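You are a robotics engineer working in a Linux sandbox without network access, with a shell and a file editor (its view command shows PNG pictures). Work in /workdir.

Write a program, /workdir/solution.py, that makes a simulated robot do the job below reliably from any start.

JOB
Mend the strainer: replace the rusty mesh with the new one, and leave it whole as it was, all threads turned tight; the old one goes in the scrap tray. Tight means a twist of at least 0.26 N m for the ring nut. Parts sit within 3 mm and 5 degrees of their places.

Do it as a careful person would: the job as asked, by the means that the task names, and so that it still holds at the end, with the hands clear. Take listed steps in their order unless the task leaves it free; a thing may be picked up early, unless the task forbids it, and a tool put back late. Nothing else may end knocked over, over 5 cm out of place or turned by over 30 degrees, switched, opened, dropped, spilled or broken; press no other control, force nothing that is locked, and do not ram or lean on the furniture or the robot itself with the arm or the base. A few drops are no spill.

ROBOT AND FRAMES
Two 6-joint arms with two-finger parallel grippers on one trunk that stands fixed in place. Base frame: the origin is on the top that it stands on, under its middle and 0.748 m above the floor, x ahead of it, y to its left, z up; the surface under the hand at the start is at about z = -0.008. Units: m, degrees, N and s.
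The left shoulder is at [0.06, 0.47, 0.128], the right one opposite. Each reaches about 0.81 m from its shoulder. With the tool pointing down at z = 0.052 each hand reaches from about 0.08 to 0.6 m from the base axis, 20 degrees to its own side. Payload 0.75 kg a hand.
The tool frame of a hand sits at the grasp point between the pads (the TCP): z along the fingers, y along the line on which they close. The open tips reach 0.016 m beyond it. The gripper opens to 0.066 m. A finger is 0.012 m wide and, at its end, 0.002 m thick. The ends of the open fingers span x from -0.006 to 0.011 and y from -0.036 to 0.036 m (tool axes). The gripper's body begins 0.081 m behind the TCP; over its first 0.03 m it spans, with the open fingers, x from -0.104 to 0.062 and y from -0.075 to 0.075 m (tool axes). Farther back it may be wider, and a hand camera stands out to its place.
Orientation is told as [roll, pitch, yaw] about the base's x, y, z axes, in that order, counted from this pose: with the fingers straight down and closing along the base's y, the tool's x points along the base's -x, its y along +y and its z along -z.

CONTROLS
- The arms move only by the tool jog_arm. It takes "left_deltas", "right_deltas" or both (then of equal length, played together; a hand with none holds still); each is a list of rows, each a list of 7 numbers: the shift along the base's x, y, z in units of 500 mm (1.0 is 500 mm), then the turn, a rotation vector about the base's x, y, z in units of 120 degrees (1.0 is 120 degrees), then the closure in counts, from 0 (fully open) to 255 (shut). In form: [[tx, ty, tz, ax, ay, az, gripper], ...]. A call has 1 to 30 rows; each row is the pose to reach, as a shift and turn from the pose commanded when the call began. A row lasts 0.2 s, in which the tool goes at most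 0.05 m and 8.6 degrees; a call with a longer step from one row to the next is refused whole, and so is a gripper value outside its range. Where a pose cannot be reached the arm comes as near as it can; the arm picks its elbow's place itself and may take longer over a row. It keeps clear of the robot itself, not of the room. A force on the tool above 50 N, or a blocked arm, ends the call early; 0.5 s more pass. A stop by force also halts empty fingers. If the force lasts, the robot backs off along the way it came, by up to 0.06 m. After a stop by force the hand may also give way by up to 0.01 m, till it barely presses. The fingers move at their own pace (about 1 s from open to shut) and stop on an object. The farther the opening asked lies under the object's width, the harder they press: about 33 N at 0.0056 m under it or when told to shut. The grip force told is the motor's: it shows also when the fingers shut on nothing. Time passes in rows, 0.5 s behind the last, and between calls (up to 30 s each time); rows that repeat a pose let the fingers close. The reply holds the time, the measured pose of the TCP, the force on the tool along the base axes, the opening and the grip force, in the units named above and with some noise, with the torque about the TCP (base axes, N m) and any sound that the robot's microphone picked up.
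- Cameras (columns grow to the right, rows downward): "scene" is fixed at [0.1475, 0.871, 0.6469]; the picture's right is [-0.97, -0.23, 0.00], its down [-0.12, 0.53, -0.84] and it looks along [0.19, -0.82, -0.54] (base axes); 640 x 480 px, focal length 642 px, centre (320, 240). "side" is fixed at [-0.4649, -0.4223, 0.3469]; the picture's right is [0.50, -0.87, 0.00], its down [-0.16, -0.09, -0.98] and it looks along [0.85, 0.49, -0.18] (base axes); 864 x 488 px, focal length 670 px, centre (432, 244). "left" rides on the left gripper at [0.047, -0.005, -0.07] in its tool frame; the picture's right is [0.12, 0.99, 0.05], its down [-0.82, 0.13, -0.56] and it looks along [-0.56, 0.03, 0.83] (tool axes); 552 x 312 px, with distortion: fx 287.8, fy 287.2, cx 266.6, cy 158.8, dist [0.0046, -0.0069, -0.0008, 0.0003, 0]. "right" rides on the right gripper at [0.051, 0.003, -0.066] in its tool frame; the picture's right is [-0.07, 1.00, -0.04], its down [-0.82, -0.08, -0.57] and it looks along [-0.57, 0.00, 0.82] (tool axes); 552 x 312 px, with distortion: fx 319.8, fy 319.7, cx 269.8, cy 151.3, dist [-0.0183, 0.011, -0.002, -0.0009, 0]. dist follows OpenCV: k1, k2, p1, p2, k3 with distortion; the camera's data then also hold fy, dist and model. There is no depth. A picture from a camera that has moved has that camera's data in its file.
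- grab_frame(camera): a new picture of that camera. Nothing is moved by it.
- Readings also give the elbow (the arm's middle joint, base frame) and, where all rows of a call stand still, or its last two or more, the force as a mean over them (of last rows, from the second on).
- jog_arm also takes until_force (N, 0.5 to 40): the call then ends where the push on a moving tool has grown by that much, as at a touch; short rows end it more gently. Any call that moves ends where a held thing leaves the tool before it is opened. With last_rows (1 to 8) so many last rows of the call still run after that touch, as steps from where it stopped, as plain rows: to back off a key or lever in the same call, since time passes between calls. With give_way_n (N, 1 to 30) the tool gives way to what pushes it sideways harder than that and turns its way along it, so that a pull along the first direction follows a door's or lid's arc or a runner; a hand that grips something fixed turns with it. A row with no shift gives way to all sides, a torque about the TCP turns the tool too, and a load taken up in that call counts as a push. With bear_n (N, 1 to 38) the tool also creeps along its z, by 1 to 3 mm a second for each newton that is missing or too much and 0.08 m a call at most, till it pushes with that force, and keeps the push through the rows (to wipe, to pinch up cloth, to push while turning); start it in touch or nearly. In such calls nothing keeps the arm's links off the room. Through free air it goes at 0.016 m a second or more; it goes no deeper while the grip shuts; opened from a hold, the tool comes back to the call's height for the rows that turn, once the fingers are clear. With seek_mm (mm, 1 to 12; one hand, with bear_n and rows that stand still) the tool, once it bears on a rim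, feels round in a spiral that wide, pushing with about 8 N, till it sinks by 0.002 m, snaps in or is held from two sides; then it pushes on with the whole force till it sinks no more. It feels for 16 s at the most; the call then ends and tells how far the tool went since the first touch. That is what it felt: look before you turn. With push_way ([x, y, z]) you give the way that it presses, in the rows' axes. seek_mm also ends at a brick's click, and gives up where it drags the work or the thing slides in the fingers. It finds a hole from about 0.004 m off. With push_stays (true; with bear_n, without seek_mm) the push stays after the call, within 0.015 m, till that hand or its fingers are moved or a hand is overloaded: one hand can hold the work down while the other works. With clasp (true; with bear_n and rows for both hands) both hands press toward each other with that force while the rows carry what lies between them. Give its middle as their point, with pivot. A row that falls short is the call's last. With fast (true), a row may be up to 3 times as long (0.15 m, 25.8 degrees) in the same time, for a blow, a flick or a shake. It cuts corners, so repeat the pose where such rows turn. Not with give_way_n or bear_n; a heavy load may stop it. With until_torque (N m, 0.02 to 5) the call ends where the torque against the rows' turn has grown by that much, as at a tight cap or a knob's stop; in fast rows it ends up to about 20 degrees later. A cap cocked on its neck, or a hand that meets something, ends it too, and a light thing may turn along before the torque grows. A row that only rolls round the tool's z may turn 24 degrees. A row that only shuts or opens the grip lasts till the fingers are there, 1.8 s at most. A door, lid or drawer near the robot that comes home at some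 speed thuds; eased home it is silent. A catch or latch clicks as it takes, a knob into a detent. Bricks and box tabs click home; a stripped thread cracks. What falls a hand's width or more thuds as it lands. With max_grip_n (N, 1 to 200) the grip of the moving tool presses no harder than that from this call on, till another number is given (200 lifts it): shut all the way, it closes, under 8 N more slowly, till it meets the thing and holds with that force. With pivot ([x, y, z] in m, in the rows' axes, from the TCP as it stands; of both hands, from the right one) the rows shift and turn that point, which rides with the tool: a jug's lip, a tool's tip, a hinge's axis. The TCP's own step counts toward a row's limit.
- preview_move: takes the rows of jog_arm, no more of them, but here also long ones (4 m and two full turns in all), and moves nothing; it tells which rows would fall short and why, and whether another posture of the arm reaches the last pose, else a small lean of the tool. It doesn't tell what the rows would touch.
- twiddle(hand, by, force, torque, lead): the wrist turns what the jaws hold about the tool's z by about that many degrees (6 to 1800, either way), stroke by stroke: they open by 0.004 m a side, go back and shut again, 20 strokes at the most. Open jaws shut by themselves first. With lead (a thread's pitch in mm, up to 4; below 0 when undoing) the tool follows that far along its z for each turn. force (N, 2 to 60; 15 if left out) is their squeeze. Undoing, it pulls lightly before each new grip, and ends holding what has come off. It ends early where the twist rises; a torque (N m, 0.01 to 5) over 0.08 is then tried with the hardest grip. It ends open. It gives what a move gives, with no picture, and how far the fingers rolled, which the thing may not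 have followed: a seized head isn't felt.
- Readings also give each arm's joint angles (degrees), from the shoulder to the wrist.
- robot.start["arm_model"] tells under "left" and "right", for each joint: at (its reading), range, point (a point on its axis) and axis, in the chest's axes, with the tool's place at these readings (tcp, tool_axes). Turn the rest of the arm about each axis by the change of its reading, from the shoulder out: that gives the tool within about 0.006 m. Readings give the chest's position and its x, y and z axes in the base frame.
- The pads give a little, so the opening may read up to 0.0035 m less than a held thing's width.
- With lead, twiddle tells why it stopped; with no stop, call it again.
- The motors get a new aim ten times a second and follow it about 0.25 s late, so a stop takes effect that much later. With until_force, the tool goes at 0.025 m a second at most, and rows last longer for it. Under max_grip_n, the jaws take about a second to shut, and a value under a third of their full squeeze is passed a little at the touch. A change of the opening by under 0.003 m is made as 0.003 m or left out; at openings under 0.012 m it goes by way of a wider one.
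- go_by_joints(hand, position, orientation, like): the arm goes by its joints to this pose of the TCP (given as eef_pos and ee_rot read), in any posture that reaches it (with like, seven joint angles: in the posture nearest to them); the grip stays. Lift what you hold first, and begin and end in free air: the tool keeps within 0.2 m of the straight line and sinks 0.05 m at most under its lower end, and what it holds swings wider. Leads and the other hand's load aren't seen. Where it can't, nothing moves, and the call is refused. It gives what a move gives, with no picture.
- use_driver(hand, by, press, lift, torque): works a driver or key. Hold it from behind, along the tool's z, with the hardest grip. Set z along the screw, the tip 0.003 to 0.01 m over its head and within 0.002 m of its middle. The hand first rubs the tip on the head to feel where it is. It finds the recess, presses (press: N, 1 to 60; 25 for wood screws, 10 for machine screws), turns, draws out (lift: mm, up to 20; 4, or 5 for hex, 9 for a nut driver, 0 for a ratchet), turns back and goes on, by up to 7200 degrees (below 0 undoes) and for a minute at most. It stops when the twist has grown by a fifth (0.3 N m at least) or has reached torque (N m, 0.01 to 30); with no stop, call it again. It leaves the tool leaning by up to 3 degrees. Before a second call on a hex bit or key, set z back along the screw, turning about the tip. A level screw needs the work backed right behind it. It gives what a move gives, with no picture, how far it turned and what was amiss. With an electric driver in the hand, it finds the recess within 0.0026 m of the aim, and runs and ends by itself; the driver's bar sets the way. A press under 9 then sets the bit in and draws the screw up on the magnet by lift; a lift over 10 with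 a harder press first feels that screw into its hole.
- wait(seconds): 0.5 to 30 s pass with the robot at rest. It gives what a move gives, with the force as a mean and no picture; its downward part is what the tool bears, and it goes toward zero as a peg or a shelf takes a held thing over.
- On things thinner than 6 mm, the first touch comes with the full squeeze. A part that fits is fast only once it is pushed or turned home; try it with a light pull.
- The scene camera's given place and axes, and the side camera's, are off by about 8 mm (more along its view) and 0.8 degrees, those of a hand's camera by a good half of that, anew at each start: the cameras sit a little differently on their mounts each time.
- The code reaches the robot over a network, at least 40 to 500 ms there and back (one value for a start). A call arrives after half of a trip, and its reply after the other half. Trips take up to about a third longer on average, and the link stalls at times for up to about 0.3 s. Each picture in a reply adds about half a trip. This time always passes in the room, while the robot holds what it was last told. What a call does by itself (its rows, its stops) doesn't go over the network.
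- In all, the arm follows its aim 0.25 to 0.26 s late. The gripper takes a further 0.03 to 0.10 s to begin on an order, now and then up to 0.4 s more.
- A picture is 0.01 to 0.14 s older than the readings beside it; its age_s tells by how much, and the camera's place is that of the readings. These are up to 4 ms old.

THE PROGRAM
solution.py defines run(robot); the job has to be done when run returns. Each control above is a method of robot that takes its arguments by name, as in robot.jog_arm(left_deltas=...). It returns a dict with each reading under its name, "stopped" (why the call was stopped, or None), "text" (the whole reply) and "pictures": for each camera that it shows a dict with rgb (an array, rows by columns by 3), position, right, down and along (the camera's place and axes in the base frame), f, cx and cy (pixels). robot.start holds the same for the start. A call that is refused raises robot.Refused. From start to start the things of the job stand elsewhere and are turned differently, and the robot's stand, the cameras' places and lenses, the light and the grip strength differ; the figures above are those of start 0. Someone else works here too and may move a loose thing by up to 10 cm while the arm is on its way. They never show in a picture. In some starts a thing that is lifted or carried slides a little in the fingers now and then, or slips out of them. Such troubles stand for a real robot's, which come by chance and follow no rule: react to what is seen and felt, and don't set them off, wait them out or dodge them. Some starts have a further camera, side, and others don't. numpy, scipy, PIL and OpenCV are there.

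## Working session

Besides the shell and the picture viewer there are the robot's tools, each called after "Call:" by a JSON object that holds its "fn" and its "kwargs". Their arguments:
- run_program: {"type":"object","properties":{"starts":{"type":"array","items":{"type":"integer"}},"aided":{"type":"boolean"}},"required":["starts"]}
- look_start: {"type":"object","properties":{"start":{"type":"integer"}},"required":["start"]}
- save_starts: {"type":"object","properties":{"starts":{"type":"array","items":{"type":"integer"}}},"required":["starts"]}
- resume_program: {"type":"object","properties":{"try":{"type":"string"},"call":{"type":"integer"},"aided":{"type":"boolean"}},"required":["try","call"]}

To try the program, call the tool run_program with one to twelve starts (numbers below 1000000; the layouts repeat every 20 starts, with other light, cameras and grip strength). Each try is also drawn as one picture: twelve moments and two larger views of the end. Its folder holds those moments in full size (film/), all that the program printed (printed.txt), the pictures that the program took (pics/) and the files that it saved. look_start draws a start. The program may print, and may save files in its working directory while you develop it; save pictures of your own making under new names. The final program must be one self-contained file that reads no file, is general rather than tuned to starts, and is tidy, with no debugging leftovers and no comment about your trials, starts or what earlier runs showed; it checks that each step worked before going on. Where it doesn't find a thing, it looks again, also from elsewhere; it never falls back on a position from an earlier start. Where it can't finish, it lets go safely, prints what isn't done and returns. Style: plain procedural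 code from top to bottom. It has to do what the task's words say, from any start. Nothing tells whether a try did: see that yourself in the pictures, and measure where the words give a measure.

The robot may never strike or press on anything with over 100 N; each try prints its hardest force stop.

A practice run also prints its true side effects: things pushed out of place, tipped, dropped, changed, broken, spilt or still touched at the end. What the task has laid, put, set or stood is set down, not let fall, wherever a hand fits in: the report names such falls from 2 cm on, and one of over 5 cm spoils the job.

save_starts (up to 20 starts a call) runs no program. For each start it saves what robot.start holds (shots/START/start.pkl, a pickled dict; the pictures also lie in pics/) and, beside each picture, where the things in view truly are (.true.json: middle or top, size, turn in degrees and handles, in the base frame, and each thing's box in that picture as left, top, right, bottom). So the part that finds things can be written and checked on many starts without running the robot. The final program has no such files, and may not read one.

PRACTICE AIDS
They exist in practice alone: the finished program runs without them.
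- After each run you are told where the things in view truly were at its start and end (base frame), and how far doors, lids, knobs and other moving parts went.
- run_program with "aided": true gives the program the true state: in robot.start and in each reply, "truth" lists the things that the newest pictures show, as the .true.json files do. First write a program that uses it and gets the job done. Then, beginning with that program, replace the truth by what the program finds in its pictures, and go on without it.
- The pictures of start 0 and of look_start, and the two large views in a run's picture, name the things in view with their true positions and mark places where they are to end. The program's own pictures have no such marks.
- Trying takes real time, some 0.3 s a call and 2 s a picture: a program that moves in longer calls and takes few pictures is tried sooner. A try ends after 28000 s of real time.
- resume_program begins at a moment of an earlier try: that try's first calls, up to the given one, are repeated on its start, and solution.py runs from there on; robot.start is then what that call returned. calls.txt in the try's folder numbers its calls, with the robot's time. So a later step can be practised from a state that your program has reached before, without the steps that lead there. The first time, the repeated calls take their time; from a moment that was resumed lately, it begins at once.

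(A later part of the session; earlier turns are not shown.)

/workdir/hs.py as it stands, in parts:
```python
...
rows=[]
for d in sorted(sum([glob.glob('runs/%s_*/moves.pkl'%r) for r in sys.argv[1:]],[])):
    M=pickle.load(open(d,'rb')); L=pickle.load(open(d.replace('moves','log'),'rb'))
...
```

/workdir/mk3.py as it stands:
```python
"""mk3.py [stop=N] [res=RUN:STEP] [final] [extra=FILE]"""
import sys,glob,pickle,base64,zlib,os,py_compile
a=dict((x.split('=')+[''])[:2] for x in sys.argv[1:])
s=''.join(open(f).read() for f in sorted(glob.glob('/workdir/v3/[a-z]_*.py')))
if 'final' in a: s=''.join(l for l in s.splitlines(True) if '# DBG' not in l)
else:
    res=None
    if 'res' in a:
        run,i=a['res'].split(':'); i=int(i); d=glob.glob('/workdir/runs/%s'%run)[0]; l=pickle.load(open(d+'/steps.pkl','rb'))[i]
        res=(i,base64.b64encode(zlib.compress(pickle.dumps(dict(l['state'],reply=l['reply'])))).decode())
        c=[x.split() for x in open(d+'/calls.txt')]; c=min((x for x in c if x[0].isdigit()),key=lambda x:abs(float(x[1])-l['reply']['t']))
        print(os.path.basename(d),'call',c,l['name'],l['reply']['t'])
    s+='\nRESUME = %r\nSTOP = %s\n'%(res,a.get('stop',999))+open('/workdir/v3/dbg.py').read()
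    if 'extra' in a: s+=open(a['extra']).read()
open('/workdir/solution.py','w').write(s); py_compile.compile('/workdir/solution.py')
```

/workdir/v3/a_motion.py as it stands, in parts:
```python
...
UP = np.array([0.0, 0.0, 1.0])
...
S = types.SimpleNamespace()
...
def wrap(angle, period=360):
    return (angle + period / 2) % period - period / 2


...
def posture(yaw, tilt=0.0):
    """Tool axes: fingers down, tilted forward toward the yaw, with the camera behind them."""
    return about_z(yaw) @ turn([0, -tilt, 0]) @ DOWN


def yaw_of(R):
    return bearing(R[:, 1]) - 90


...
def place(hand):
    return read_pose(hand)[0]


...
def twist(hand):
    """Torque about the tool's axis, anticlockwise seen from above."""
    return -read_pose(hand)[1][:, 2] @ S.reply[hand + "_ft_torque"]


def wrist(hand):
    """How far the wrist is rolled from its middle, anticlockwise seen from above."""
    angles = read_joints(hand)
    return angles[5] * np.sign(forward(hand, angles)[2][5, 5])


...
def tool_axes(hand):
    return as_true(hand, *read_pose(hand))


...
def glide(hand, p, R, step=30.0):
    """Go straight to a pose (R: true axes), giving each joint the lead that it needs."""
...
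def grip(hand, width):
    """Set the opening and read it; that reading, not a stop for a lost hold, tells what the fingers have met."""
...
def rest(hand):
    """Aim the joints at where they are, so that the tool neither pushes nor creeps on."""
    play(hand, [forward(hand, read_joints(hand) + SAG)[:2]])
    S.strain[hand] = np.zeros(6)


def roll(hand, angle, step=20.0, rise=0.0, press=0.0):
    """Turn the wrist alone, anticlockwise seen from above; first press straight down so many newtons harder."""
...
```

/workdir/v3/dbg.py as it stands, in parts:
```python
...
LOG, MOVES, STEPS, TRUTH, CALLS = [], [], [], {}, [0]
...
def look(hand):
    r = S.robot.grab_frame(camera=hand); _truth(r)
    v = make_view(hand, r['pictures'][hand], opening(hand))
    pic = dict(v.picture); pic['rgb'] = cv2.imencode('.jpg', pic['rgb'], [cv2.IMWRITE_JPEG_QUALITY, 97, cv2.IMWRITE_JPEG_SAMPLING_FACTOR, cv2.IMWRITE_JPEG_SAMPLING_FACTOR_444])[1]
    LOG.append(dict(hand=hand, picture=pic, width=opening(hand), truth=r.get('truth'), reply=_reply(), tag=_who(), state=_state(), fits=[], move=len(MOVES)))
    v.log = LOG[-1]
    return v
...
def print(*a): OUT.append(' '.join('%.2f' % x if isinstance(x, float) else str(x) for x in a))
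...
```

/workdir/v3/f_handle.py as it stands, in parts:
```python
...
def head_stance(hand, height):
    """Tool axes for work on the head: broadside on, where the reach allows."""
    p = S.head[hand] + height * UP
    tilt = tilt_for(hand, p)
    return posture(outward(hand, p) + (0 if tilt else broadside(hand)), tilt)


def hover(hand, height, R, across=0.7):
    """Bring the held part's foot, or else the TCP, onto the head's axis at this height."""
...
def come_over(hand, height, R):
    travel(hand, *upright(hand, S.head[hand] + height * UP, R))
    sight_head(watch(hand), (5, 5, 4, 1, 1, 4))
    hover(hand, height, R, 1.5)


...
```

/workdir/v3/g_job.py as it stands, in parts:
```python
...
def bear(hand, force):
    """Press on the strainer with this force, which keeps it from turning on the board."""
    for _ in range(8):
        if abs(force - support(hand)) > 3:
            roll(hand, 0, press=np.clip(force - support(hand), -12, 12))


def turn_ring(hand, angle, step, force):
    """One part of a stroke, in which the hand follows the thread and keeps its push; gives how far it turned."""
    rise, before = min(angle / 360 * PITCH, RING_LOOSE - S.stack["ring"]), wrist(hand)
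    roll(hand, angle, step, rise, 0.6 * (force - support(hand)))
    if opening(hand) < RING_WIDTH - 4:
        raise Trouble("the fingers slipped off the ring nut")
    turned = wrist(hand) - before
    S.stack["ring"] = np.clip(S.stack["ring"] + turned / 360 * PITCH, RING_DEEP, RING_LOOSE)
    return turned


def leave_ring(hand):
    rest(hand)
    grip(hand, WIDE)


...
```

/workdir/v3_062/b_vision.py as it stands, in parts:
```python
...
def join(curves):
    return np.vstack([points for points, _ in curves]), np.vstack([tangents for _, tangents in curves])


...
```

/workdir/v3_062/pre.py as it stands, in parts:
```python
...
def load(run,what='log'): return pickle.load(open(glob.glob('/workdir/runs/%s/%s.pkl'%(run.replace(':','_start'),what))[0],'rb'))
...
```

Call:
{"fn": "run_program", "kwargs": {"starts": [6115,6007,413,414,415,416,417,418,419,420,429,432], "aided": true}}

```text
start 6115: the program ran to its end; ended at 944 s after 781 calls; force stops 0; side effects: none; picture: runs/070_start6115/film.png
truly, at the start (base frame, m): new mesh middle [0.097, -0.242, 0.033], turned -20.0 degrees; swirl plug middle [0.169, -0.026, 0.11], turned -98.0 degrees; strainer bowl middle [0.169, -0.026, 0.103], turned -98.0 degrees; ring nut middle [0.169, -0.026, 0.062], turned -98.0 degrees; drain knob middle [0.169, -0.026, 0.147], turned -98.0 degrees; rusty mesh middle [0.169, -0.026, 0.079], turned -98.0 degrees; scrap top [0.278, -0.201, 0.01], turned 101.0 degrees; folded teal t-shirt middle [0.414, -0.525, 0.033], turned 82.0 degrees; teal t-shirt middle [0.492, -0.249, 0.03], its own corners (two of the hem, then the upper outer ends) [[0.571, -0.256, -0.001], [0.498, -0.254, -0.001], [0.457, -0.145, -0.001], [0.535, -0.333, -0.001]],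 the middle of its top edge [0.412, -0.214, 0.003], 20% lying open; scrap tray middle [0.278, -0.201, 0.017], turned 101.0 degrees; folded teal t-shirt middle [0.413, -0.519, 0.012], turned 81.0 degrees; linen tray middle [0.414, -0.522, 0.004], turned 82.0 degrees; strainer leaflet middle [0.554, 0.178, 0.13], turned -100.0 degrees; strainer board middle [0.233, -0.035, 0.002], turned -98.0 degrees
truly, at the end (base frame, m): new mesh middle [0.168, -0.041, 0.079], turned -111.0 degrees; swirl plug middle [0.168, -0.042, 0.11], turned -98.0 degrees; strainer bowl middle [0.168, -0.041, 0.103], turned -101.0 degrees; ring nut middle [0.168, -0.041, 0.062], turned -41.0 degrees; drain knob middle [0.168, -0.041, 0.147], turned -101.0 degrees; rusty mesh middle [0.278, -0.201, 0.037], turned 139.0 degrees; scrap top [0.278, -0.202, 0.01], turned 101.0 degrees; scrap tray middle [0.278, -0.202, 0.017], turned 101.0 degrees; folded teal t-shirt middle [0.414, -0.525, 0.033], turned 82.0 degrees; strainer head middle [0.168, -0.041, 0.036], turned -102.0 degrees; teal t-shirt middle [0.492, -0.249, 0.03], its own corners (two of the hem, then the upper outer ends) [[0.571, -0.256, -0.001], [0.498, -0.254, -0.001], [0.457, -0.145, -0.001], [0.535, -0.333, -0.001]], the middle of its top edge [0.412, -0.214, 0.003], 20% lying open; folded teal t-shirt middle [0.413, -0.519, 0.012], turned 81.0 degrees; linen tray middle [0.414, -0.522, 0.004], turned 82.0 degrees; strainer board middle [0.233, -0.037, 0.002], turned -98.0 degrees; strainer leaflet middle [0.554, 0.178, 0.13], turned -100.0 degrees
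 steps 11 t 944.0 L 150 M 631

start 6007: the program ran to its end; ended at 1077 s after 748 calls; force stops 0; side effects: none; picture: runs/070_start6007/film.png
truly, at the start (base frame, m): new mesh middle [0.131, -0.065, 0.033], turned -40.0 degrees; swirl plug middle [0.205, 0.088, 0.11], turned -102.0 degrees; strainer bowl middle [0.205, 0.088, 0.103], turned -102.0 degrees; ring nut middle [0.205, 0.088, 0.062], turned -102.0 degrees; drain knob middle [0.205, 0.088, 0.147], turned -102.0 degrees; rusty mesh middle [0.205, 0.088, 0.079], turned -102.0 degrees; scrap top [0.311, -0.107, 0.01], turned 92.0 degrees; scrap tray middle [0.311, -0.107, 0.017], turned 92.0 degrees; strainer head middle [0.205, 0.088, 0.036], turned -102.0 degrees; strainer board middle [0.259, 0.076, 0.002], turned -91.0 degrees; teal t-shirt middle [0.544, -0.102, 0.03], its own corners (two of the hem, then the upper outer ends) [[0.623, -0.098, -0.001], [0.551, -0.105, -0.001], [0.496, -0.003, -0.001], [0.598, -0.179, -0.001]], the middle of its top edge [0.46, -0.078, 0.003], 20% lying open; strainer leaflet middle [0.534, 0.332, 0.13], turned -91.0 degrees
truly, at the end (base frame, m): new mesh middle [0.2, 0.096, 0.079], turned -81.0 degrees; swirl plug middle [0.2, 0.095, 0.11], turned -108.0 degrees; strainer bowl middle [0.2, 0.096, 0.103], turned -116.0 degrees; ring nut middle [0.2, 0.096, 0.062], turned -50.0 degrees; drain knob middle [0.2, 0.096, 0.147], turned -116.0 degrees; rusty mesh middle [0.309, -0.103, 0.037], turned 148.0 degrees; scrap top [0.311, -0.107, 0.01], turned 92.0 degrees; strainer head middle [0.2, 0.096, 0.036], turned -110.0 degrees; scrap tray middle [0.311, -0.107, 0.017], turned 92.0 degrees; strainer board middle [0.259,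 0.076, 0.002], turned -91.0 degrees; strainer leaflet middle [0.534, 0.332, 0.13], turned -91.0 degrees; folded teal t-shirt middle [0.504, -0.385, 0.033], turned 90.0 degrees; folded teal t-shirt middle [0.503, -0.38, 0.012], turned 89.0 degrees; linen tray middle [0.504, -0.382, 0.004], turned 89.0 degrees
 steps 11 t 1077.0 L 139 M 609

start 413: the program ran to its end; ended at 903 s after 710 calls; force stops 0; side effects: none; picture: runs/070_start413/film.png
truly, at the start (base frame, m): new mesh middle [0.098, 0.081, 0.031], turned 114.0 degrees; swirl plug middle [0.163, 0.027, 0.107], turned -101.0 degrees; strainer bowl middle [0.163, 0.027, 0.101], turned -101.0 degrees; ring nut middle [0.163, 0.027, 0.06], turned -101.0 degrees; drain knob middle [0.163, 0.027, 0.144], turned -101.0 degrees; rusty mesh middle [0.163, 0.027, 0.077], turned -101.0 degrees; scrap top [0.198, -0.122, 0.007], turned -160.0 degrees; scrap tray middle [0.198, -0.122, 0.014], turned -160.0 degrees; strainer leaflet middle [0.55, 0.176, 0.128], turned -102.0 degrees; strainer head middle [0.163, 0.027, 0.033], turned -101.0 degrees; strainer board middle [0.232, 0.026, -0.001], turned -101.0 degrees; teal t-shirt middle [0.478, -0.202, 0.027], its own corners (two of the hem, then the upper outer ends) [[0.556, -0.213, -0.003], [0.484, -0.207, -0.004], [0.449, -0.095, -0.004], [0.516, -0.288, -0.004]], the middle of its top edge [0.4, -0.162, 0.0], 20% lying open
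truly, at the end (base frame, m): new mesh middle [0.158, 0.034, 0.077], turned -67.0 degrees; swirl plug middle [0.158, 0.033, 0.107], turned -109.0 degrees; strainer bowl middle [0.158, 0.034, 0.101], turned -88.0 degrees; ring nut middle [0.158, 0.034, 0.059], turned -171.0 degrees; drain knob middle [0.158, 0.034, 0.144], turned -88.0 degrees; rusty mesh middle [0.194, -0.114, 0.035], turned 163.0 degrees; scrap top [0.197, -0.121, 0.007], turned -160.0 degrees; folded teal t-shirt middle [0.385, -0.472, 0.03], turned 79.0 degrees; folded teal t-shirt middle [0.385, -0.467, 0.009], turned 78.0 degrees; scrap tray middle [0.197, -0.121, 0.014], turned -160.0 degrees; linen tray middle [0.386, -0.469, 0.001], turned 79.0 degrees; teal t-shirt middle [0.478, -0.202, 0.027], its own corners (two of the hem, then the upper outer ends) [[0.556, -0.213, -0.003], [0.484, -0.207, -0.004], [0.449, -0.095, -0.004], [0.516, -0.288, -0.004]], the middle of its top edge [0.4, -0.162, 0.0], 20% lying open; strainer head middle [0.158, 0.034, 0.033], turned -103.0 degrees; strainer board middle [0.231, 0.027, -0.001], turned -102.0 degrees; strainer leaflet middle [0.55, 0.176, 0.128], turned -102.0 degrees
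 steps 11 t 903.0 L 135 M 575

start 414: the program ran to its end; ended at 978 s after 705 calls; force stops 0; side effects: none; picture: runs/070_start414/film.png
truly, at the start (base frame, m): new mesh middle [0.189, -0.121, 0.029], turned -48.0 degrees; swirl plug middle [0.288, -0.043, 0.105], turned -100.0 degrees; strainer bowl middle [0.288, -0.043, 0.099], turned -100.0 degrees; ring nut middle [0.288, -0.043, 0.058], turned -100.0 degrees; drain knob middle [0.288, -0.043, 0.143], turned -100.0 degrees; rusty mesh middle [0.288, -0.043, 0.075], turned -100.0 degrees; scrap top [0.384, -0.211, 0.005], turned 159.0 degrees; strainer head middle [0.288, -0.043, 0.031], turned -100.0 degrees; scrap tray middle [0.384, -0.211, 0.012], turned 159.0 degrees; strainer board middle [0.343, -0.019, -0.003], turned -93.0 degrees; teal t-shirt middle [0.619, -0.209, 0.025], its own corners (two of the hem, then the upper outer ends) [[0.698, -0.209, -0.005], [0.626, -0.213, -0.005], [0.576, -0.108, -0.006], [0.669, -0.289, -0.006]], the middle of its top edge [0.537, -0.182, -0.002], 20% lying open; strainer leaflet middle [0.657, 0.209, 0.126], turned -94.0 degrees
truly, at the end (base frame, m): new mesh middle [0.275, -0.054, 0.075], turned -26.0 degrees; swirl plug middle [0.275, -0.055, 0.105], turned -99.0 degrees; strainer bowl middle [0.275, -0.054, 0.099], turned -22.0 degrees; ring nut middle [0.275, -0.055, 0.058], turned 14.0 degrees; drain knob middle [0.275, -0.054, 0.143], turned -22.0 degrees; rusty mesh middle [0.384, -0.205, 0.033], turned 56.0 degrees; scrap top [0.383, -0.212, 0.005], turned 159.0 degrees; scrap tray middle [0.383, -0.212, 0.012], turned 159.0 degrees; strainer head middle [0.275, -0.055, 0.031], turned -99.0 degrees; strainer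 board middle [0.342, -0.02, -0.003], turned -93.0 degrees; folded teal t-shirt middle [0.566, -0.491, 0.028], turned 87.0 degrees
 steps 11 t 977.4 L 133 M 572

start 415: the program ran to its end; ended at 869 s after 694 calls; force stops 0; side effects: none; picture: runs/070_start415/film.png
truly, at the start (base frame, m): new mesh middle [0.097, -0.242, 0.033], turned -20.0 degrees; swirl plug middle [0.169, -0.026, 0.11], turned -98.0 degrees; strainer bowl middle [0.169, -0.026, 0.103], turned -98.0 degrees; ring nut middle [0.169, -0.026, 0.062], turned -98.0 degrees; drain knob middle [0.169, -0.026, 0.147], turned -98.0 degrees; rusty mesh middle [0.169, -0.026, 0.079], turned -98.0 degrees; scrap top [0.278, -0.201, 0.01], turned 101.0 degrees; scrap tray middle [0.278, -0.201, 0.017], turned 101.0 degrees; teal t-shirt middle [0.492, -0.25, 0.03], its own corners (two of the hem, then the upper outer ends) [[0.571, -0.257, -0.001], [0.498, -0.254, -0.001], [0.457, -0.145, -0.001], [0.534, -0.334, -0.001]], the middle of its top edge [0.412, -0.214, 0.003], 20% lying open; folded teal t-shirt middle [0.414, -0.525, 0.033], turned 82.0 degrees; folded teal t-shirt middle [0.413, -0.519, 0.012], turned 81.0 degrees; linen tray middle [0.414, -0.522, 0.004], turned 82.0 degrees; strainer board middle [0.233, -0.035, 0.002], turned -98.0 degrees; strainer head middle [0.169, -0.026, 0.036], turned -98.0 degrees
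truly, at the end (base frame, m): new mesh middle [0.17, -0.033, 0.079], turned -98.0 degrees; swirl plug middle [0.17, -0.033, 0.11], turned -102.0 degrees; strainer bowl middle [0.17, -0.033, 0.103], turned -99.0 degrees; ring nut middle [0.17, -0.034, 0.062], turned -39.0 degrees; drain knob middle [0.17, -0.033, 0.147], turned -99.0 degrees; rusty mesh middle [0.274, -0.203, 0.037], turned 141.0 degrees; scrap top [0.278, -0.202, 0.01], turned 101.0 degrees; scrap tray middle [0.278, -0.202, 0.017], turned 101.0 degrees; folded teal t-shirt middle [0.414, -0.525, 0.033], turned 82.0 degrees; teal t-shirt middle [0.492, -0.25, 0.03], its own corners (two of the hem, then the upper outer ends) [[0.571, -0.257, -0.001], [0.498, -0.254, -0.001], [0.457, -0.145, -0.001], [0.534, -0.334, -0.001]], the middle of its top edge [0.412, -0.214, 0.003], 20% lying open; strainer head middle [0.17, -0.034, 0.036], turned -100.0 degrees; folded teal t-shirt middle [0.413, -0.519, 0.012], turned 81.0 degrees; linen tray middle [0.414, -0.522, 0.004], turned 82.0 degrees; strainer board middle [0.233, -0.036, 0.002], turned -98.0 degrees; strainer leaflet middle [0.554, 0.178, 0.13], turned -100.0 degrees
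 steps 11 t 869.4 L 129 M 565

start 416: the program ran to its end; ended at 959 s after 647 calls; force stops 0; side effects: none; picture: runs/070_start416/film.png
truly, at the start (base frame, m): new mesh middle [0.137, 0.047, 0.028], turned 162.0 degrees; swirl plug middle [0.204, 0.078, 0.105], turned -79.0 degrees; strainer bowl middle [0.204, 0.078, 0.098], turned -79.0 degrees; ring nut middle [0.204, 0.078, 0.057], turned -79.0 degrees; drain knob middle [0.204, 0.078, 0.142], turned -79.0 degrees; rusty mesh middle [0.204, 0.078, 0.074], turned -79.0 degrees; scrap top [0.274, -0.08, 0.005], turned -174.0 degrees; scrap tray middle [0.274, -0.08, 0.012], turned -174.0 degrees; strainer head middle [0.204, 0.078, 0.031], turned -79.0 degrees; strainer board middle [0.267, 0.091, -0.003], turned -79.0 degrees; strainer leaflet middle [0.499, 0.396, 0.125], turned -73.0 degrees; teal t-shirt middle [0.582, -0.027, 0.025], its own corners (two of the hem, then the upper outer ends) [[0.659, -0.008, -0.006], [0.589, -0.029, -0.006], [0.515, 0.06, -0.006], [0.65, -0.093, -0.006]], the middle of its top edge [0.495, -0.02, -0.002], 20% lying open
truly, at the end (base frame, m): new mesh middle [0.199, 0.087, 0.074], turned -149.0 degrees; swirl plug middle [0.2, 0.086, 0.105], turned -81.0 degrees; strainer bowl middle [0.2, 0.087, 0.098], turned -68.0 degrees; ring nut middle [0.2, 0.087, 0.057], turned -35.0 degrees; drain knob middle [0.2, 0.087, 0.142], turned -57.0 degrees; rusty mesh middle [0.275, -0.078, 0.032], turned 153.0 degrees; scrap top [0.274, -0.079, 0.005], turned -174.0 degrees; strainer head middle [0.2, 0.087, 0.031], turned -82.0 degrees; strainer leaflet middle [0.499, 0.396, 0.125], turned -73.0 degrees; strainer board middle [0.267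, 0.091, -0.003], turned -79.0 degrees; scrap tray middle [0.274, -0.079, 0.012], turned -174.0 degrees; folded teal t-shirt middle [0.598, -0.313, 0.028], turned 101.0 degrees
 steps 11 t 958.6 L 122 M 525

start 417: the program ran to its end; ended at 1029 s after 678 calls; force stops 0; side effects: none; picture: runs/070_start417/film.png
truly, at the start (base frame, m): new mesh middle [0.17, -0.206, 0.026], turned -156.0 degrees; swirl plug middle [0.215, 0.012, 0.103], turned -84.0 degrees; strainer bowl middle [0.215, 0.012, 0.096], turned -84.0 degrees; ring nut middle [0.215, 0.012, 0.055], turned -84.0 degrees; drain knob middle [0.215, 0.012, 0.14], turned -84.0 degrees; rusty mesh middle [0.215, 0.012, 0.072], turned -84.0 degrees; scrap top [0.334, -0.156, 0.003], turned 81.0 degrees; strainer head middle [0.215, 0.012, 0.029], turned -84.0 degrees; scrap tray middle [0.334, -0.156, 0.01], turned 81.0 degrees; strainer board middle [0.274, 0.001, -0.005], turned -90.0 degrees; teal t-shirt middle [0.562, -0.173, 0.023], its own corners (two of the hem, then the upper outer ends) [[0.641, -0.168, -0.008], [0.569, -0.176, -0.008], [0.512, -0.074, -0.008], [0.617, -0.249, -0.008]], the middle of its top edge [0.478, -0.15, -0.004], 20% lying open; strainer leaflet middle [0.547, 0.223, 0.123], turned -93.0 degrees; folded teal t-shirt middle [0.526, -0.456, 0.026], turned 91.0 degrees
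truly, at the end (base frame, m): new mesh middle [0.218, 0.02, 0.072], turned 140.0 degrees; swirl plug middle [0.218, 0.019, 0.103], turned -84.0 degrees; strainer bowl middle [0.218, 0.02, 0.096], turned -85.0 degrees; ring nut middle [0.218, 0.02, 0.055], turned -33.0 degrees; drain knob middle [0.218, 0.02, 0.14], turned -85.0 degrees; rusty mesh middle [0.329, -0.155, 0.03], turned 139.0 degrees; scrap top [0.334, -0.156, 0.003], turned 81.0 degrees; scrap tray middle [0.334, -0.156, 0.01], turned 81.0 degrees; strainer head middle [0.218, 0.02, 0.029], turned -85.0 degrees; strainer leaflet middle [0.547, 0.223, 0.123], turned -93.0 degrees; folded teal t-shirt middle [0.526, -0.456, 0.026], turned 91.0 degrees; folded teal t-shirt middle [0.524, -0.451, 0.005], turned 89.0 degrees; strainer board middle [0.275, 0.002, -0.005], turned -90.0 degrees; linen tray middle [0.526, -0.453, -0.003], turned 90.0 degrees; teal t-shirt middle [0.562, -0.173, 0.023], its own corners (two of the hem, then the upper outer ends) [[0.641, -0.168, -0.008], [0.569, -0.176, -0.008], [0.512, -0.074, -0.008], [0.617, -0.249, -0.008]], the middle of its top edge [0.478, -0.15, -0.004], 20% lying open
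 steps 11 t 1028.9 L 128 M 550

start 418: the program ran to its end; ended at 832 s after 667 calls; force stops 0; side effects: none; picture: runs/070_start418/film.png
truly, at the start (base frame, m): new mesh middle [0.184, -0.182, 0.028], turned -75.0 degrees; swirl plug middle [0.217, 0.046, 0.104], turned -85.0 degrees; strainer bowl middle [0.217, 0.046, 0.098], turned -85.0 degrees; ring nut middle [0.217, 0.046, 0.057], turned -85.0 degrees; drain knob middle [0.217, 0.046, 0.141], turned -85.0 degrees; rusty mesh middle [0.217, 0.046, 0.074], turned -85.0 degrees; scrap top [0.336, -0.107, 0.004], turned -130.0 degrees; scrap tray middle [0.336, -0.107, 0.011], turned -130.0 degrees; strainer head middle [0.217, 0.046, 0.03], turned -85.0 degrees; strainer board middle [0.273, 0.041, -0.004], turned -87.0 degrees; strainer leaflet middle [0.544, 0.291, 0.125], turned -86.0 degrees; teal t-shirt middle [0.568, -0.12, 0.024], its own corners (two of the hem, then the upper outer ends) [[0.646, -0.112, -0.006], [0.575, -0.123, -0.007], [0.514, -0.024, -0.007], [0.626, -0.195, -0.007]], the middle of its top edge [0.483, -0.101, -0.003], 20% lying open; folded teal t-shirt middle [0.543, -0.405, 0.027], turned 93.0 degrees; folded teal t-shirt middle [0.542, -0.4, 0.006], turned 92.0 degrees; linen tray middle [0.543, -0.402, -0.002], turned 93.0 degrees
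truly, at the end (base frame, m): new mesh middle [0.224, 0.061, 0.074], turned -133.0 degrees; swirl plug middle [0.225, 0.061, 0.104], turned -79.0 degrees; strainer bowl middle [0.225, 0.062, 0.098], turned -77.0 degrees; ring nut middle [0.225, 0.062, 0.056], turned -42.0 degrees; drain knob middle [0.225, 0.062, 0.141], turned -77.0 degrees; rusty mesh middle [0.335, -0.098, 0.032], turned 139.0 degrees; scrap top [0.337, -0.106, 0.004], turned -130.0 degrees; strainer head middle [0.225, 0.062, 0.03], turned -78.0 degrees; scrap tray middle [0.337, -0.106, 0.011], turned -130.0 degrees; strainer leaflet middle [0.544, 0.291, 0.125], turned -86.0 degrees; strainer board middle [0.273, 0.042, -0.004], turned -87.0 degrees; folded teal t-shirt middle [0.543, -0.405, 0.027], turned 93.0 degrees; folded teal t-shirt middle [0.542, -0.4, 0.006], turned 92.0 degrees; linen tray middle [0.543, -0.402, -0.002], turned 93.0 degrees
 steps 11 t 831.8 L 135 M 532

start 419: the program ran to its end; ended at 948 s after 736 calls; force stops 0; side effects: none; picture: runs/070_start419/film.png
truly, at the start (base frame, m): new mesh middle [0.203, -0.164, 0.027], turned -163.0 degrees; swirl plug middle [0.264, -0.016, 0.103], turned -88.0 degrees; strainer bowl middle [0.264, -0.016, 0.097], turned -88.0 degrees; ring nut middle [0.264, -0.016, 0.056], turned -88.0 degrees; drain knob middle [0.264, -0.016, 0.141], turned -88.0 degrees; rusty mesh middle [0.264, -0.016, 0.073], turned -88.0 degrees; scrap top [0.35, -0.191, 0.003], turned -114.0 degrees; strainer head middle [0.264, -0.016, 0.029], turned -88.0 degrees; scrap tray middle [0.35, -0.191, 0.01], turned -114.0 degrees; strainer board middle [0.313, -0.029, -0.005], turned -96.0 degrees; teal t-shirt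 middle [0.581, -0.232, 0.023], its own corners (two of the hem, then the upper outer ends) [[0.66, -0.236, -0.007], [0.587, -0.237, -0.007], [0.542, -0.129, -0.008], [0.627, -0.315, -0.008]], the middle of its top edge [0.499, -0.201, -0.004], 20% lying open; strainer leaflet middle [0.624, 0.149, 0.124], turned -92.0 degrees
truly, at the end (base frame, m): new mesh middle [0.254, -0.028, 0.073], turned 139.0 degrees; swirl plug middle [0.254, -0.029, 0.103], turned -96.0 degrees; strainer bowl middle [0.254, -0.029, 0.097], turned -53.0 degrees; ring nut middle [0.254, -0.029, 0.056], turned -18.0 degrees; drain knob middle [0.254, -0.029, 0.141], turned -53.0 degrees; rusty mesh middle [0.34, -0.184, 0.031], turned 127.0 degrees; scrap top [0.35, -0.192, 0.003], turned -114.0 degrees; scrap tray middle [0.35, -0.192, 0.01], turned -114.0 degrees; strainer head middle [0.254, -0.029, 0.029], turned -84.0 degrees; strainer board middle [0.313, -0.03, -0.005], turned -96.0 degrees; folded teal t-shirt middle [0.514, -0.511, 0.027], turned 85.0 degrees; folded teal t-shirt middle [0.513, -0.505, 0.005], turned 83.0 degrees; linen tray middle [0.515, -0.508, -0.003], turned 84.0 degrees; teal t-shirt middle [0.581, -0.232, 0.023], its own corners (two of the hem, then the upper outer ends) [[0.66, -0.236, -0.007], [0.587, -0.237, -0.007], [0.542, -0.129, -0.008], [0.627, -0.315, -0.008]], the middle of its top edge [0.499, -0.201, -0.004], 20% lying open
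 steps 11 t 947.5 L 126 M 610

start 420: the program ran to its end; ended at 1025 s after 709 calls; force stops 0; side effects: none; picture: runs/070_start420/film.png
truly, at the start (base frame, m): new mesh middle [0.179, -0.057, 0.028], turned 170.0 degrees; swirl plug middle [0.251, 0.028, 0.104], turned -91.0 degrees; strainer bowl middle [0.251, 0.028, 0.098], turned -91.0 degrees; ring nut middle [0.251, 0.028, 0.057], turned -91.0 degrees; drain knob middle [0.251, 0.028, 0.142], turned -91.0 degrees; rusty mesh middle [0.251, 0.028, 0.074], turned -91.0 degrees; scrap top [0.351, -0.157, 0.004], turned 83.0 degrees; scrap tray middle [0.351, -0.157, 0.011], turned 83.0 degrees; strainer head middle [0.251, 0.028, 0.03], turned -91.0 degrees; strainer board middle [0.312, 0.033, -0.004], turned -95.0 degrees; teal t-shirt middle [0.581, -0.168, 0.024], its own corners (two of the hem, then the upper outer ends) [[0.66, -0.171, -0.006], [0.587, -0.172, -0.006], [0.541, -0.065, -0.007], [0.628, -0.249, -0.007]], the middle of its top edge [0.499, -0.137, -0.003], 20% lying open; strainer leaflet middle [0.627, 0.222, 0.125], turned -100.0 degrees; folded teal t-shirt middle [0.517, -0.446, 0.028], turned 85.0 degrees
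truly, at the end (base frame, m): new mesh middle [0.255, 0.035, 0.074], turned 100.0 degrees; swirl plug middle [0.255, 0.035, 0.104], turned -89.0 degrees; strainer bowl middle [0.255, 0.036, 0.098], turned 4.0 degrees; ring nut middle [0.255, 0.036, 0.057], turned 86.0 degrees; drain knob middle [0.255, 0.036, 0.142], turned 4.0 degrees; rusty mesh middle [0.344, -0.152, 0.032], turned 136.0 degrees; scrap top [0.35, -0.158, 0.004], turned 83.0 degrees; scrap tray middle [0.35, -0.158, 0.011], turned 83.0 degrees; strainer head middle [0.255, 0.036, 0.03], turned -86.0 degrees; strainer board middle [0.312, 0.034, -0.004], turned -96.0 degrees; folded teal t-shirt middle [0.517, -0.446, 0.028], turned 85.0 degrees; folded teal t-shirt middle [0.516, -0.441, 0.006], turned 84.0 degrees; linen tray middle [0.517, -0.443, -0.002], turned 85.0 degrees
 steps 11 t 1024.4 L 135 M 574

start 429: the program ran to its end; ended at 1007 s after 782 calls; force stops 0; side effects: none; picture: runs/070_start429/film.png
truly, at the start (base frame, m): new mesh middle [0.034, -0.103, 0.01], turned 79.0 degrees; swirl plug middle [0.21, 0.035, 0.11], turned -97.0 degrees; strainer bowl middle [0.21, 0.035, 0.103], turned -97.0 degrees; ring nut middle [0.21, 0.035, 0.062], turned -97.0 degrees; drain knob middle [0.21, 0.035, 0.147], turned -97.0 degrees; rusty mesh middle [0.21, 0.035, 0.079], turned -97.0 degrees; scrap top [0.235, -0.152, 0.01], turned 161.0 degrees; strainer head middle [0.21, 0.035, 0.036], turned -97.0 degrees; strainer board middle [0.265, 0.021, 0.002], turned -103.0 degrees; scrap tray middle [0.235, -0.152, 0.017], turned 161.0 degrees; strainer leaflet middle [0.582, 0.117, 0.13], turned -99.0 degrees; teal t-shirt middle [0.505, -0.213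, 0.03], its own corners (two of the hem, then the upper outer ends) [[0.583, -0.227, -0.001], [0.511, -0.218, -0.001], [0.479, -0.106, -0.001], [0.541, -0.301, -0.001]], the middle of its top edge [0.428, -0.172, 0.003], 20% lying open
truly, at the end (base frame, m): new mesh middle [0.206, 0.042, 0.079], turned -25.0 degrees; swirl plug middle [0.207, 0.041, 0.11], turned -99.0 degrees; strainer bowl middle [0.207, 0.042, 0.103], turned -101.0 degrees; ring nut middle [0.206, 0.042, 0.062], turned -45.0 degrees; drain knob middle [0.207, 0.042, 0.147], turned -101.0 degrees; rusty mesh middle [0.237, -0.144, 0.037], turned 151.0 degrees; scrap top [0.235, -0.151, 0.01], turned 161.0 degrees; scrap tray middle [0.235, -0.151, 0.017], turned 161.0 degrees; folded teal t-shirt middle [0.405, -0.482, 0.033], turned 78.0 degrees; folded teal t-shirt middle [0.405, -0.476, 0.012], turned 76.0 degrees; linen tray middle [0.406, -0.479, 0.004], turned 77.0 degrees; strainer head middle [0.206, 0.042, 0.036], turned -99.0 degrees; teal t-shirt middle [0.505, -0.213, 0.03], its own corners (two of the hem, then the upper outer ends) [[0.583, -0.227, -0.001], [0.511, -0.218, -0.001], [0.479, -0.106, -0.001], [0.541, -0.301, -0.001]], the middle of its top edge [0.428, -0.172, 0.003], 20% lying open; strainer board middle [0.265, 0.022, 0.002], turned -103.0 degrees
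 steps 11 t 1006.8 L 145 M 637

start 432: the simulator could not run this start; take another
```

```bash
cd /workdir; cp -r v3 v3_070; cat > kn.py <<'E'
exec(open('/workdir/v3/pre.py').read())
n=0
for d in sorted(sum([glob.glob('runs/%s_*/log.pkl'%r) for r in sys.argv[1:]],[])):
    L=pickle.load(open(d,'rb')); last=0; o=[]; n+=1
    for i,l in enumerate(L):
        T={t['name'][-4:]:t for t in l['truth'] or []}
        if 'knob' in T and 'bowl' in T and T['bowl']['tilt']<20:
            r=wrap(T['knob']['yaw']-T['bowl']['yaw'])
            if abs(r-last)>1.5: o.append('L%d M%d %s %+.0f'%(i,l['move'],'/'.join(l['tag'].split('/')[:3]),r)); last=r
    if o: print(d[5:-8],o)
print(n)
E
python3 kn.py 047 048 049 050 053 062 070; sed -n '/#9/,$p' runs/070_start413/out.txt | cut -c1-200; sed -n '/#9/,$p' runs/070_start418/out.txt | cut -c1-200 | tail -12
```

```text
047_start217 ['L18 M55 open_up/unscrew/grip_ring +16', 'L133 M635 screw/centre_bowl/swivel +34']
048_start238 ['L18 M57 open_up/unscrew/grip_ring +5']
049_start238 ['L18 M59 open_up/unscrew/grip_ring +9']
050_start312 ['L36 M124 open_up/unscrew/grip_ring -2']
053_start338 ['L18 M58 open_up/unscrew/grip_ring +6']
053_start349 ['L177 M882 screw/centre_bowl/swivel +11']
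062_start6012 ['L35 M113 open_up/unscrew/grip_ring +2']
070_start416 ['L16 M53 open_up/unscrew/grip_ring +10']
77
#9 screw t 627.70 L 99 M 372
palm [ 0.6 -0.1 76.8]
grip [-0.2 -0.2 -0.2] -1.38
grip [ 0.4 -0.6 -0.5] -1.99
grip [-0.6 -0.6  0. ] -2.60
grip [ 0.8 -0.  -0.3] -2.94
head turn 1.82
  pinch 0.04,0.01(0.4)
  pinch 0.08,0.22(0.6) 0.13,0.28(-0.3) 0.06,0.22(-0.1) 0.10,0.26(-0.1) 0.06,0.30(-0.0) 0.03,0.38(-0.0) 0.03,0.26(0.2) -0.02,0.30(1.8) 0.12,-0.54(1.3) -0.01,-0.43(0.6) 0.03,-0.48(1.4) -0.05,-0.59(1.2)
  pinch -0.30,0.05(0.4)
  pinch -0.06,-0.12(0.0)
grip [-1.   0.4  0.1] -1.42
tight 0.15 0.05 0.42 3.00 12.70 1070.15
tight 0.24 0.05 0.41 3.00 10.90 1070.15
tight 0.27 0.05 0.40 3.00 13.00 1070.15
tight 0.50 0.05 0.38 2.70 13.60 1098.93
head turn 2.18
#10 clear_hands t 896.90 L 135 M 573
grip [-0.5  0.1 -0.1] 181.48
grip [0.8 0.6 0. ] 183.03
grip [ 0.2 -0.6 -0.5] 184.81
grip [0.1 0.5 0. ] 185.83
head turn -9.16
  pinch 0.42,0.13(-0.2) 0.45,0.12(-0.1) 0.40,0.15(-0.1) 0.45,0.16(0.0) 0.44,0.17(0.1) 0.50,0.19(0.2) 0.48,0.02(0.3)
  pinch -0.00,0.37(-1.2) -0.10,0.49(-0.7) -0.13,0.43(-0.3) -0.10,0.27(-0.2) -0.08,0.12(-0.1) -0.07,0.06(-0.1)
  pinch 0.33,0.04(-0.6)
grip [-0.7 -0.2  0.4] 189.46
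tight 0.47 0.03 0.42 3.00 6.60 1097.72
head turn -8.47
#10 clear_hands t 825.70 L 135 M 530
```

```bash
cd /workdir; cat > ck.py <<'E'
exec(open('/workdir/v3/pre.py').read())
rows=[]
for d in sorted(sum([glob.glob('runs/%s_*/moves.pkl'%r) for r in sys.argv[1:]],[])):
    M=pickle.load(open(d,'rb'))
    c=[i for i,m in enumerate(M) if 'unscrew/crack_loose' in m['by']]
    if not c: continue
    palm=[m for m in M[:c[0]] if 'straddle/feel' in m['by']][-1]
    e=next(i for i in range(c[0],len(M)) if 'leave_ring' in M[i]['by'])
    L=pickle.load(open(d.replace('moves','log'),'rb')); l=next(l for l in L if l['move']>=e); T={t['name'][-4:]:t for t in l['truth']}
    k=wrap(T['knob']['yaw']-T['bowl']['yaw']); b=wrap(T['bowl']['yaw']-T['head']['yaw'])
    z=[m['p'][2]-palm['p'][2] for m in M[c[0]-1:e]]
    rows.append((min(z),'%s knob %+.0f bowl %+.0f palmF %.0f: '%(d[5:-10],k,b,palm['F'][2])+' '.join('%s%.1f/%.0f%s'%('' if 'turn_ring' in m['by'] else 'b',x,m['F'][2],'/%.2f'%-m['tw'] if 'turn_ring' in m['by'] else '') for x,m in zip(z,M[c[0]-1:e]))))
rows.sort()
print(np.round([r[0] for r in rows],1))
for r in rows[:11]+rows[30:33]: print(r[1][:260])
E
python3 ck.py 047 048 049 050 053 062 070; cat xp/kon.py | head -40; grep -n -i "knob" v3_knoboff/g_job.py | head -30
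```

```text
[-0.7 -0.6 -0.4 -0.1 -0.1 -0.1  0.   0.1  0.1  0.2  0.2  0.2  0.2  0.3  0.3  0.3  0.4  0.5  0.6  0.7  0.7  1.3  1.3  1.4  1.7  1.7  1.7  1.7  1.8  1.8  1.8  1.9  1.9  1.9  1.9  1.9  2.   2.1  2.2
  2.2  2.2  2.2  2.2  2.3  2.3  2.3  2.3  2.4  2.4  2.5  2.5  2.5  2.5  2.6  2.7  2.7  2.8  2.8  2.8  2.9  2.9  3.   3.   3.   3.   3.   3.   3.   3.1  3.1  3.2  3.5  3.6]
048_start238 knob +5 bowl +15 palmF 9: b2.8/0 b2.6/7 b1.3/19 b0.8/20 b-0.6/29 b-0.5/24 -0.5/18/0.17 -0.6/20/0.13 -0.7/25/0.17 -0.5/25/0.19 b-0.4/22 b-0.2/3 b-0.2/10 0.1/16/0.03 0.7/11/0.07 0.8/6/0.04 1.3/16/0.05 1.6/12/0.08
053_start338 knob +6 bowl +11 palmF 10: b3.6/0 b3.4/5 b2.9/15 b0.3/20 b-0.5/29 b-0.6/26 -0.5/24/0.11 -0.6/26/0.13 -0.6/25/0.14 -0.6/25/0.18 b-0.4/11 b-0.2/8 0.1/17/0.02 0.8/9/0.02 0.6/8/0.03 0.9/10/0.05 0.9/12/0.07
049_start238 knob +9 bowl +13 palmF 11: b2.8/0 b2.5/13 b1.6/19 b0.9/18 b-0.1/32 b0.0/16 b-0.2/29 b-0.4/28 -0.3/26/0.16 -0.4/22/0.17 -0.4/24/0.18 -0.3/23/0.21 b-0.2/18 b0.0/3 b0.0/10 0.4/11/0.06 1.0/10/0.07 1.1/11/0.07 1.8/7/0.05 2.0/12/0.03
047_start204 knob +0 bowl +0 palmF 9: b3.7/-0 b3.5/8 b3.0/21 b2.6/18 b2.3/32 b2.3/20 b2.3/22 b2.2/22 0.6/24/0.27 0.0/31/0.10 -0.1/28/0.15 -0.1/20/0.10 b0.0/12 b0.1/7 0.0/13/0.04 1.1/14/0.07 1.2/2/0.06 0.2/8/0.02 0.3/8/0.04
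049_start303 knob +0 bowl +1 palmF 13: b3.4/-0 b3.3/14 b2.8/20 b1.4/20 b-0.1/26 -0.1/22/0.10 -0.1/27/0.08 -0.1/22/0.09 -0.1/25/0.15 b-0.1/10 0.6/16/0.10 1.1/6/0.07 1.0/16/0.07 1.4/14/0.08 1.7/12/0.09
053_start349 knob +0 bowl +0 palmF 9: b3.1/-0 b3.0/4 b1.8/20 b1.7/19 b0.1/22 -0.1/30/0.38 0.0/30/0.06 0.0/26/0.07 0.0/25/0.13 b0.1/14 b0.2/12 b0.2/0 b0.2/7 0.5/10/0.04 1.1/11/0.09 1.4/10/0.06 1.8/10/0.07 2.0/10/0.06
070_start414 knob +0 bowl +0 palmF 12: b3.5/-1 b3.4/15 b3.2/17 b3.1/20 b0.6/23 0.2/28/0.25 0.2/28/0.07 0.0/28/0.08 0.0/27/0.10 b0.1/10 0.3/10/0.09 0.7/9/0.01 1.0/12/0.04 1.3/15/0.06 1.3/12/0.05
048_start289 knob +0 bowl +0 palmF 11: b3.2/0 b3.1/10 b3.0/22 b1.8/24 1.7/19/0.46 0.1/26/0.11 0.1/23/0.11 0.2/24/0.11 b0.2/15 b0.3/5 0.6/11/0.05 1.2/12/0.06 1.7/5/0.05 1.8/13/0.09 2.1/12/0.07
047_start217 knob +16 bowl +2 palmF 10: b3.1/0 b3.0/12 b2.7/15 b0.4/19 b0.1/27 0.1/31/0.38 0.1/34/0.28 0.2/27/0.20 0.3/27/0.20 b0.3/10 0.8/7/0.05 1.0/11/0.03 1.0/10/0.05 1.1/13/0.03 1.2/10/0.03
050_start312 knob -2 bowl +0 palmF 15: b3.1/-0 b3.1/3 b3.0/14 b2.2/23 0.4/26/0.04 0.3/27/0.09 0.3/23/0.16 0.2/23/0.05 b0.3/12 b0.3/12 b0.3/8 0.7/8/0.05 1.1/5/0.03 1.2/17/0.08 1.6/13/0.08 1.7/11/0.09
062_start6012 knob +2 bowl +9 palmF 5: b3.4/-1 b3.4/6 b3.3/18 b1.3/21 b0.7/22 b0.4/25 0.4/30/0.10 0.4/29/0.11 0.4/20/0.14 0.2/26/0.18 b0.3/19 b0.4/9 0.9/2/0.06 1.2/12/0.05 1.3/8/0.10 1.7/14/0.09 2.2/12/0.06
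062_start406 knob +0 bowl +0 palmF 10: b3.3/1 b3.3/10 b3.2/19 b3.1/24 2.3/21/0.36 1.9/20/0.31 1.9/23/0.08 1.9/27/0.07 b1.8/21 b1.9/11 2.3/4/0.05 2.3/6/0.08 2.0/8/0.09 2.1/15/0.06 2.1/6/0.06
070_start6115 knob +0 bowl +1 palmF 8: b2.4/2 b2.3/14 b2.2/20 b2.0/27 2.0/23/0.05 1.9/26/0.08 1.9/26/0.04 1.9/25/0.05 b1.9/15 b2.1/5 2.3/13/0.07 2.8/6/0.06 3.3/5/0.03 2.8/6/0.06 3.1/8/0.03
047_start203 knob +0 bowl +0 palmF 6: b2.4/1 b2.3/14 b2.3/21 b2.1/23 2.0/24/0.35 2.0/22/0.10 1.9/31/0.08 1.9/24/0.18 b2.0/8 2.1/10/0.04 1.9/10/0.08 1.9/11/0.07 1.9/5/0.03 2.1/13/0.05

def yaws(hand):
    look(hand); r,h,b=[TRUTH[n] for n in ('ring nut','strainer head','drain knob')]
    return 'r%d h%d k%d'%(wrap(r['yaw']-h['yaw']),h['yaw'],wrap(b['yaw']-h['yaw']))
def grip_ring(hand,start):
    slacken(hand); roll(hand,start-wrist(hand))
    R=posture(yaw_of(tool_axes(hand))); hover(hand,86,R,0.9)
    feel(hand,S.head[hand]+70*UP,R,5,1.5); z=(place(hand)-S.head[hand]); F=support(hand)
    print('touch',z,F,'w',grip(hand,0),'F',support(hand),yaws(hand))
def leave_ring(hand):
    slacken(hand); grip(hand,WIDE); glide(hand,place(hand)+8*UP,tool_axes(hand))
def _run(robot):
    begin(robot)
    attempt(survey,'left'); hand='left' if S.head['left'][1]>10 else 'right'
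    take_turn(hand); find_head(hand); R=head_stance(hand,180,WIDE); come_over(hand,180,R); hover(hand,120,R,1.2); hover(hand,92,R,1.2)
    grip_ring(hand,-100); bear_down(hand,16); o=[]
    for k in range(5): roll(hand,8,2,np.clip((support(hand)-16)/3,-2,2)); o.append('%.2f/%.0f/%.1f'%(twist(hand),support(hand),opening(hand)))
    print('undo',*o,yaws(hand)); slacken(hand); roll(hand,60); print(twist(hand),opening(hand),yaws(hand)); leave_ring(hand)
    grip_ring(hand,100); bear_down(hand,12); o=[]; hi=0
    for k in range(40):
        roll(hand,-(3 if twist(hand)>.3 else 8),4,np.clip((support(hand)-12)/3,-2,2)); o.append('%.0f:%.2f/%.0f/%.1f'%(wrist(hand),twist(hand),support(hand),opening(hand))+(' '+yaws(hand) if twist(hand)>.3 or k%5==0 else ''))
        hi+=twist(hand)>.4
        if twist(hand)>.62 or opening(hand)<50 or hi>7 or wrist(hand)<-140: break
    print('tighten',*o); leave_ring(hand); print(yaws(hand))
96:    S.stack = stack_of("ring", "bowl", "knob")
213:        (set_aside, worker, "knob", 135, ("ring", "bowl")),
223:        (fit_part, worker, "knob", ("ring", "bowl", "knob")),
```

```bash
cd /workdir; cat > xp/knob1.py <<'E'
def yaws(hand):
    look(hand); r,h,b,k=[TRUTH[n]['yaw'] for n in ('ring nut','strainer head','strainer bowl','drain knob')]
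    return 'h%d r%d b%d k%d'%(h,wrap(r-h),wrap(b-h),wrap(k-b))
def clear_hands():
    hand=S.worker; R=head_stance(hand,180)
    glide(hand,S.head[hand]+180*UP,posture(yaw_of(tool_axes(hand))),10)
    come_over(hand,180,R); hover(hand,146,R,0.9); rest(hand)
    print('w',grip(hand,0),place(hand)-S.head[hand],yaws(hand)); bear(hand,8)
    for way,n,lim in ((-1,24,0.32),(1,22,0.5),(-1,30,0.5)):
        o=[]
        for k in range(n):
            roll(hand,way*1.5,2); o.append('%.0f:%.2f %s'%(wrist(hand),twist(hand),yaws(hand) if k%2 or abs(twist(hand))>.12 else ''))
            if abs(twist(hand))>lim: break
        print(' | '.join(o))
    raise SystemError
E
python3 mk3.py res=070_start416:10 extra=xp/knob1.py
```

```text
070_start416 call ['644', '952.2', 's', 'jog_arm'] clear_hands 952.2
```

Call:
{"fn": "resume_program", "kwargs": {"try": "070_start416", "call": 644, "aided": true}}

```text
start 416: the program ran to its end; ended at 1081 s after 127 calls; force stops 0; side effects: wf knob is still touched; picture: runs/071_start416/film.png
truly, at the start (base frame, m): new mesh middle [0.137, 0.047, 0.028], turned 162.0 degrees; swirl plug middle [0.204, 0.078, 0.105], turned -79.0 degrees; strainer bowl middle [0.204, 0.078, 0.098], turned -79.0 degrees; ring nut middle [0.204, 0.078, 0.057], turned -79.0 degrees; drain knob middle [0.204, 0.078, 0.142], turned -79.0 degrees; rusty mesh middle [0.204, 0.078, 0.074], turned -79.0 degrees; scrap top [0.274, -0.08, 0.005], turned -174.0 degrees; scrap tray middle [0.274, -0.08, 0.012], turned -174.0 degrees; strainer head middle [0.204, 0.078, 0.031], turned -79.0 degrees; strainer board middle [0.267, 0.091, -0.003], turned -79.0 degrees; strainer leaflet middle [0.499, 0.396, 0.125], turned -73.0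 degrees; teal t-shirt middle [0.582, -0.027, 0.025], its own corners (two of the hem, then the upper outer ends) [[0.659, -0.008, -0.006], [0.589, -0.029, -0.006], [0.515, 0.06, -0.006], [0.65, -0.093, -0.006]], the middle of its top edge [0.495, -0.02, -0.002], 20% lying open
truly, at the end (base frame, m): new mesh middle [0.199, 0.087, 0.074], turned -149.0 degrees; swirl plug middle [0.2, 0.087, 0.105], turned -81.0 degrees; strainer bowl middle [0.199, 0.088, 0.098], turned -93.0 degrees; ring nut middle [0.2, 0.088, 0.057], turned -35.0 degrees; drain knob middle [0.199, 0.088, 0.142], turned -105.0 degrees; rusty mesh middle [0.275, -0.078, 0.032], turned 153.0 degrees; strainer head middle [0.2, 0.088, 0.031], turned -82.0 degrees; strainer board middle [0.267, 0.092, -0.003], turned -79.0 degrees; scrap tray middle [0.274, -0.079, 0.012], turned -174.0 degrees; teal t-shirt middle [0.582, -0.027, 0.025], its own corners (two of the hem, then the upper outer ends) [[0.659, -0.008, -0.006], [0.589, -0.029, -0.006], [0.515, 0.06, -0.006], [0.65, -0.093, -0.006]], the middle of its top edge [0.495, -0.02, -0.002], 20% lying open; strainer leaflet middle [0.499, 0.396, 0.125], turned -73.0 degrees; folded teal t-shirt middle [0.598, -0.313, 0.028], turned 101.0 degrees
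END  steps 11 t 1080.6 L 42 M 85
```

```bash
cd /workdir; cat runs/071_start416/out.txt
```

```text
#10 clear_hands t 952.20 L 0 M 0
w 46.40 [ -0.1  -0.6 144.4] h-82 r47 b14 k10
79:0.02  | 78:0.04 h-82 r47 b13 k9 | 76:0.06  | 74:0.09 h-82 r47 b13 k6 | 73:0.04  | 72:0.04 h-82 r47 b11 k5 | 70:0.07  | 69:0.09 h-82 r47 b11 k2 | 67:0.07  | 65:0.09 h-82 r47 b10 k0 | 64:0.07  | 63:0.08 h-82 r47 b10 k-3 | 61:0.05  | 60:0.08 h-82 r47 b9 k-5 | 58:0.10  | 56:0.05 h-82 r47 b8 k-7 | 55:0.07  | 53:0.09 h-82 r47 b8 k-10 | 52:0.05  | 50:0.07 h-82 r47 b7 k-12 | 49:0.06  | 48:0.06 h-82 r47 b7 k-15 | 46:0.07  | 44:0.06 h-82 r47 b6 k-18
45:-0.07  | 47:-0.07 h-82 r47 b7 k-16 | 48:-0.08  | 50:-0.05 h-82 r47 b9 k-15 | 51:-0.05  | 53:-0.05 h-82 r47 b10 k-13 | 54:-0.05  | 56:-0.07 h-82 r47 b10 k-10 | 57:-0.09  | 58:-0.07 h-82 r47 b11 k-8 | 60:-0.08  | 62:-0.07 h-82 r47 b11 k-5 | 63:-0.07  | 65:-0.08 h-82 r47 b13 k-4 | 66:-0.03  | 67:-0.07 h-82 r47 b15 k-3 | 69:-0.06  | 70:-0.07 h-82 r47 b16 k-1 | 72:-0.09  | 73:-0.12 h-82 r47 b17 k1 | 75:-0.10  | 76:-0.09 h-82 r47 b18 k2
76:0.08  | 75:0.04 h-82 r47 b18 k1 | 73:0.08  | 72:0.08 h-82 r47 b18 k-2 | 70:0.08  | 69:0.06 h-82 r47 b17 k-4 | 67:0.04  | 66:0.07 h-82 r47 b16 k-6 | 64:0.09  | 63:0.10 h-82 r47 b15 k-8 | 61:0.05  | 60:0.10 h-82 r47 b13 k-10 | 58:0.09  | 56:0.07 h-82 r47 b11 k-10 | 55:0.05  | 53:0.05 h-82 r47 b8 k-11 | 52:0.03  | 50:0.01 h-82 r47 b5 k-11 | 49:0.04  | 48:-0.01 h-82 r47 b2 k-10 | 46:0.05  | 45:0.03 h-82 r47 b-1 k-10 | 43:0.04  | 42:0.03 h-82 r47 b-4 k-11 | 40:0.10  | 39:0.09 h-82 r47 b-7 k-10 | 37:0.04  | 35:0.06 h-82 r47 b-9 k-12 | 34:0.06  | 33:0.07 h-82 r47 b-11 k-12
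END 
```

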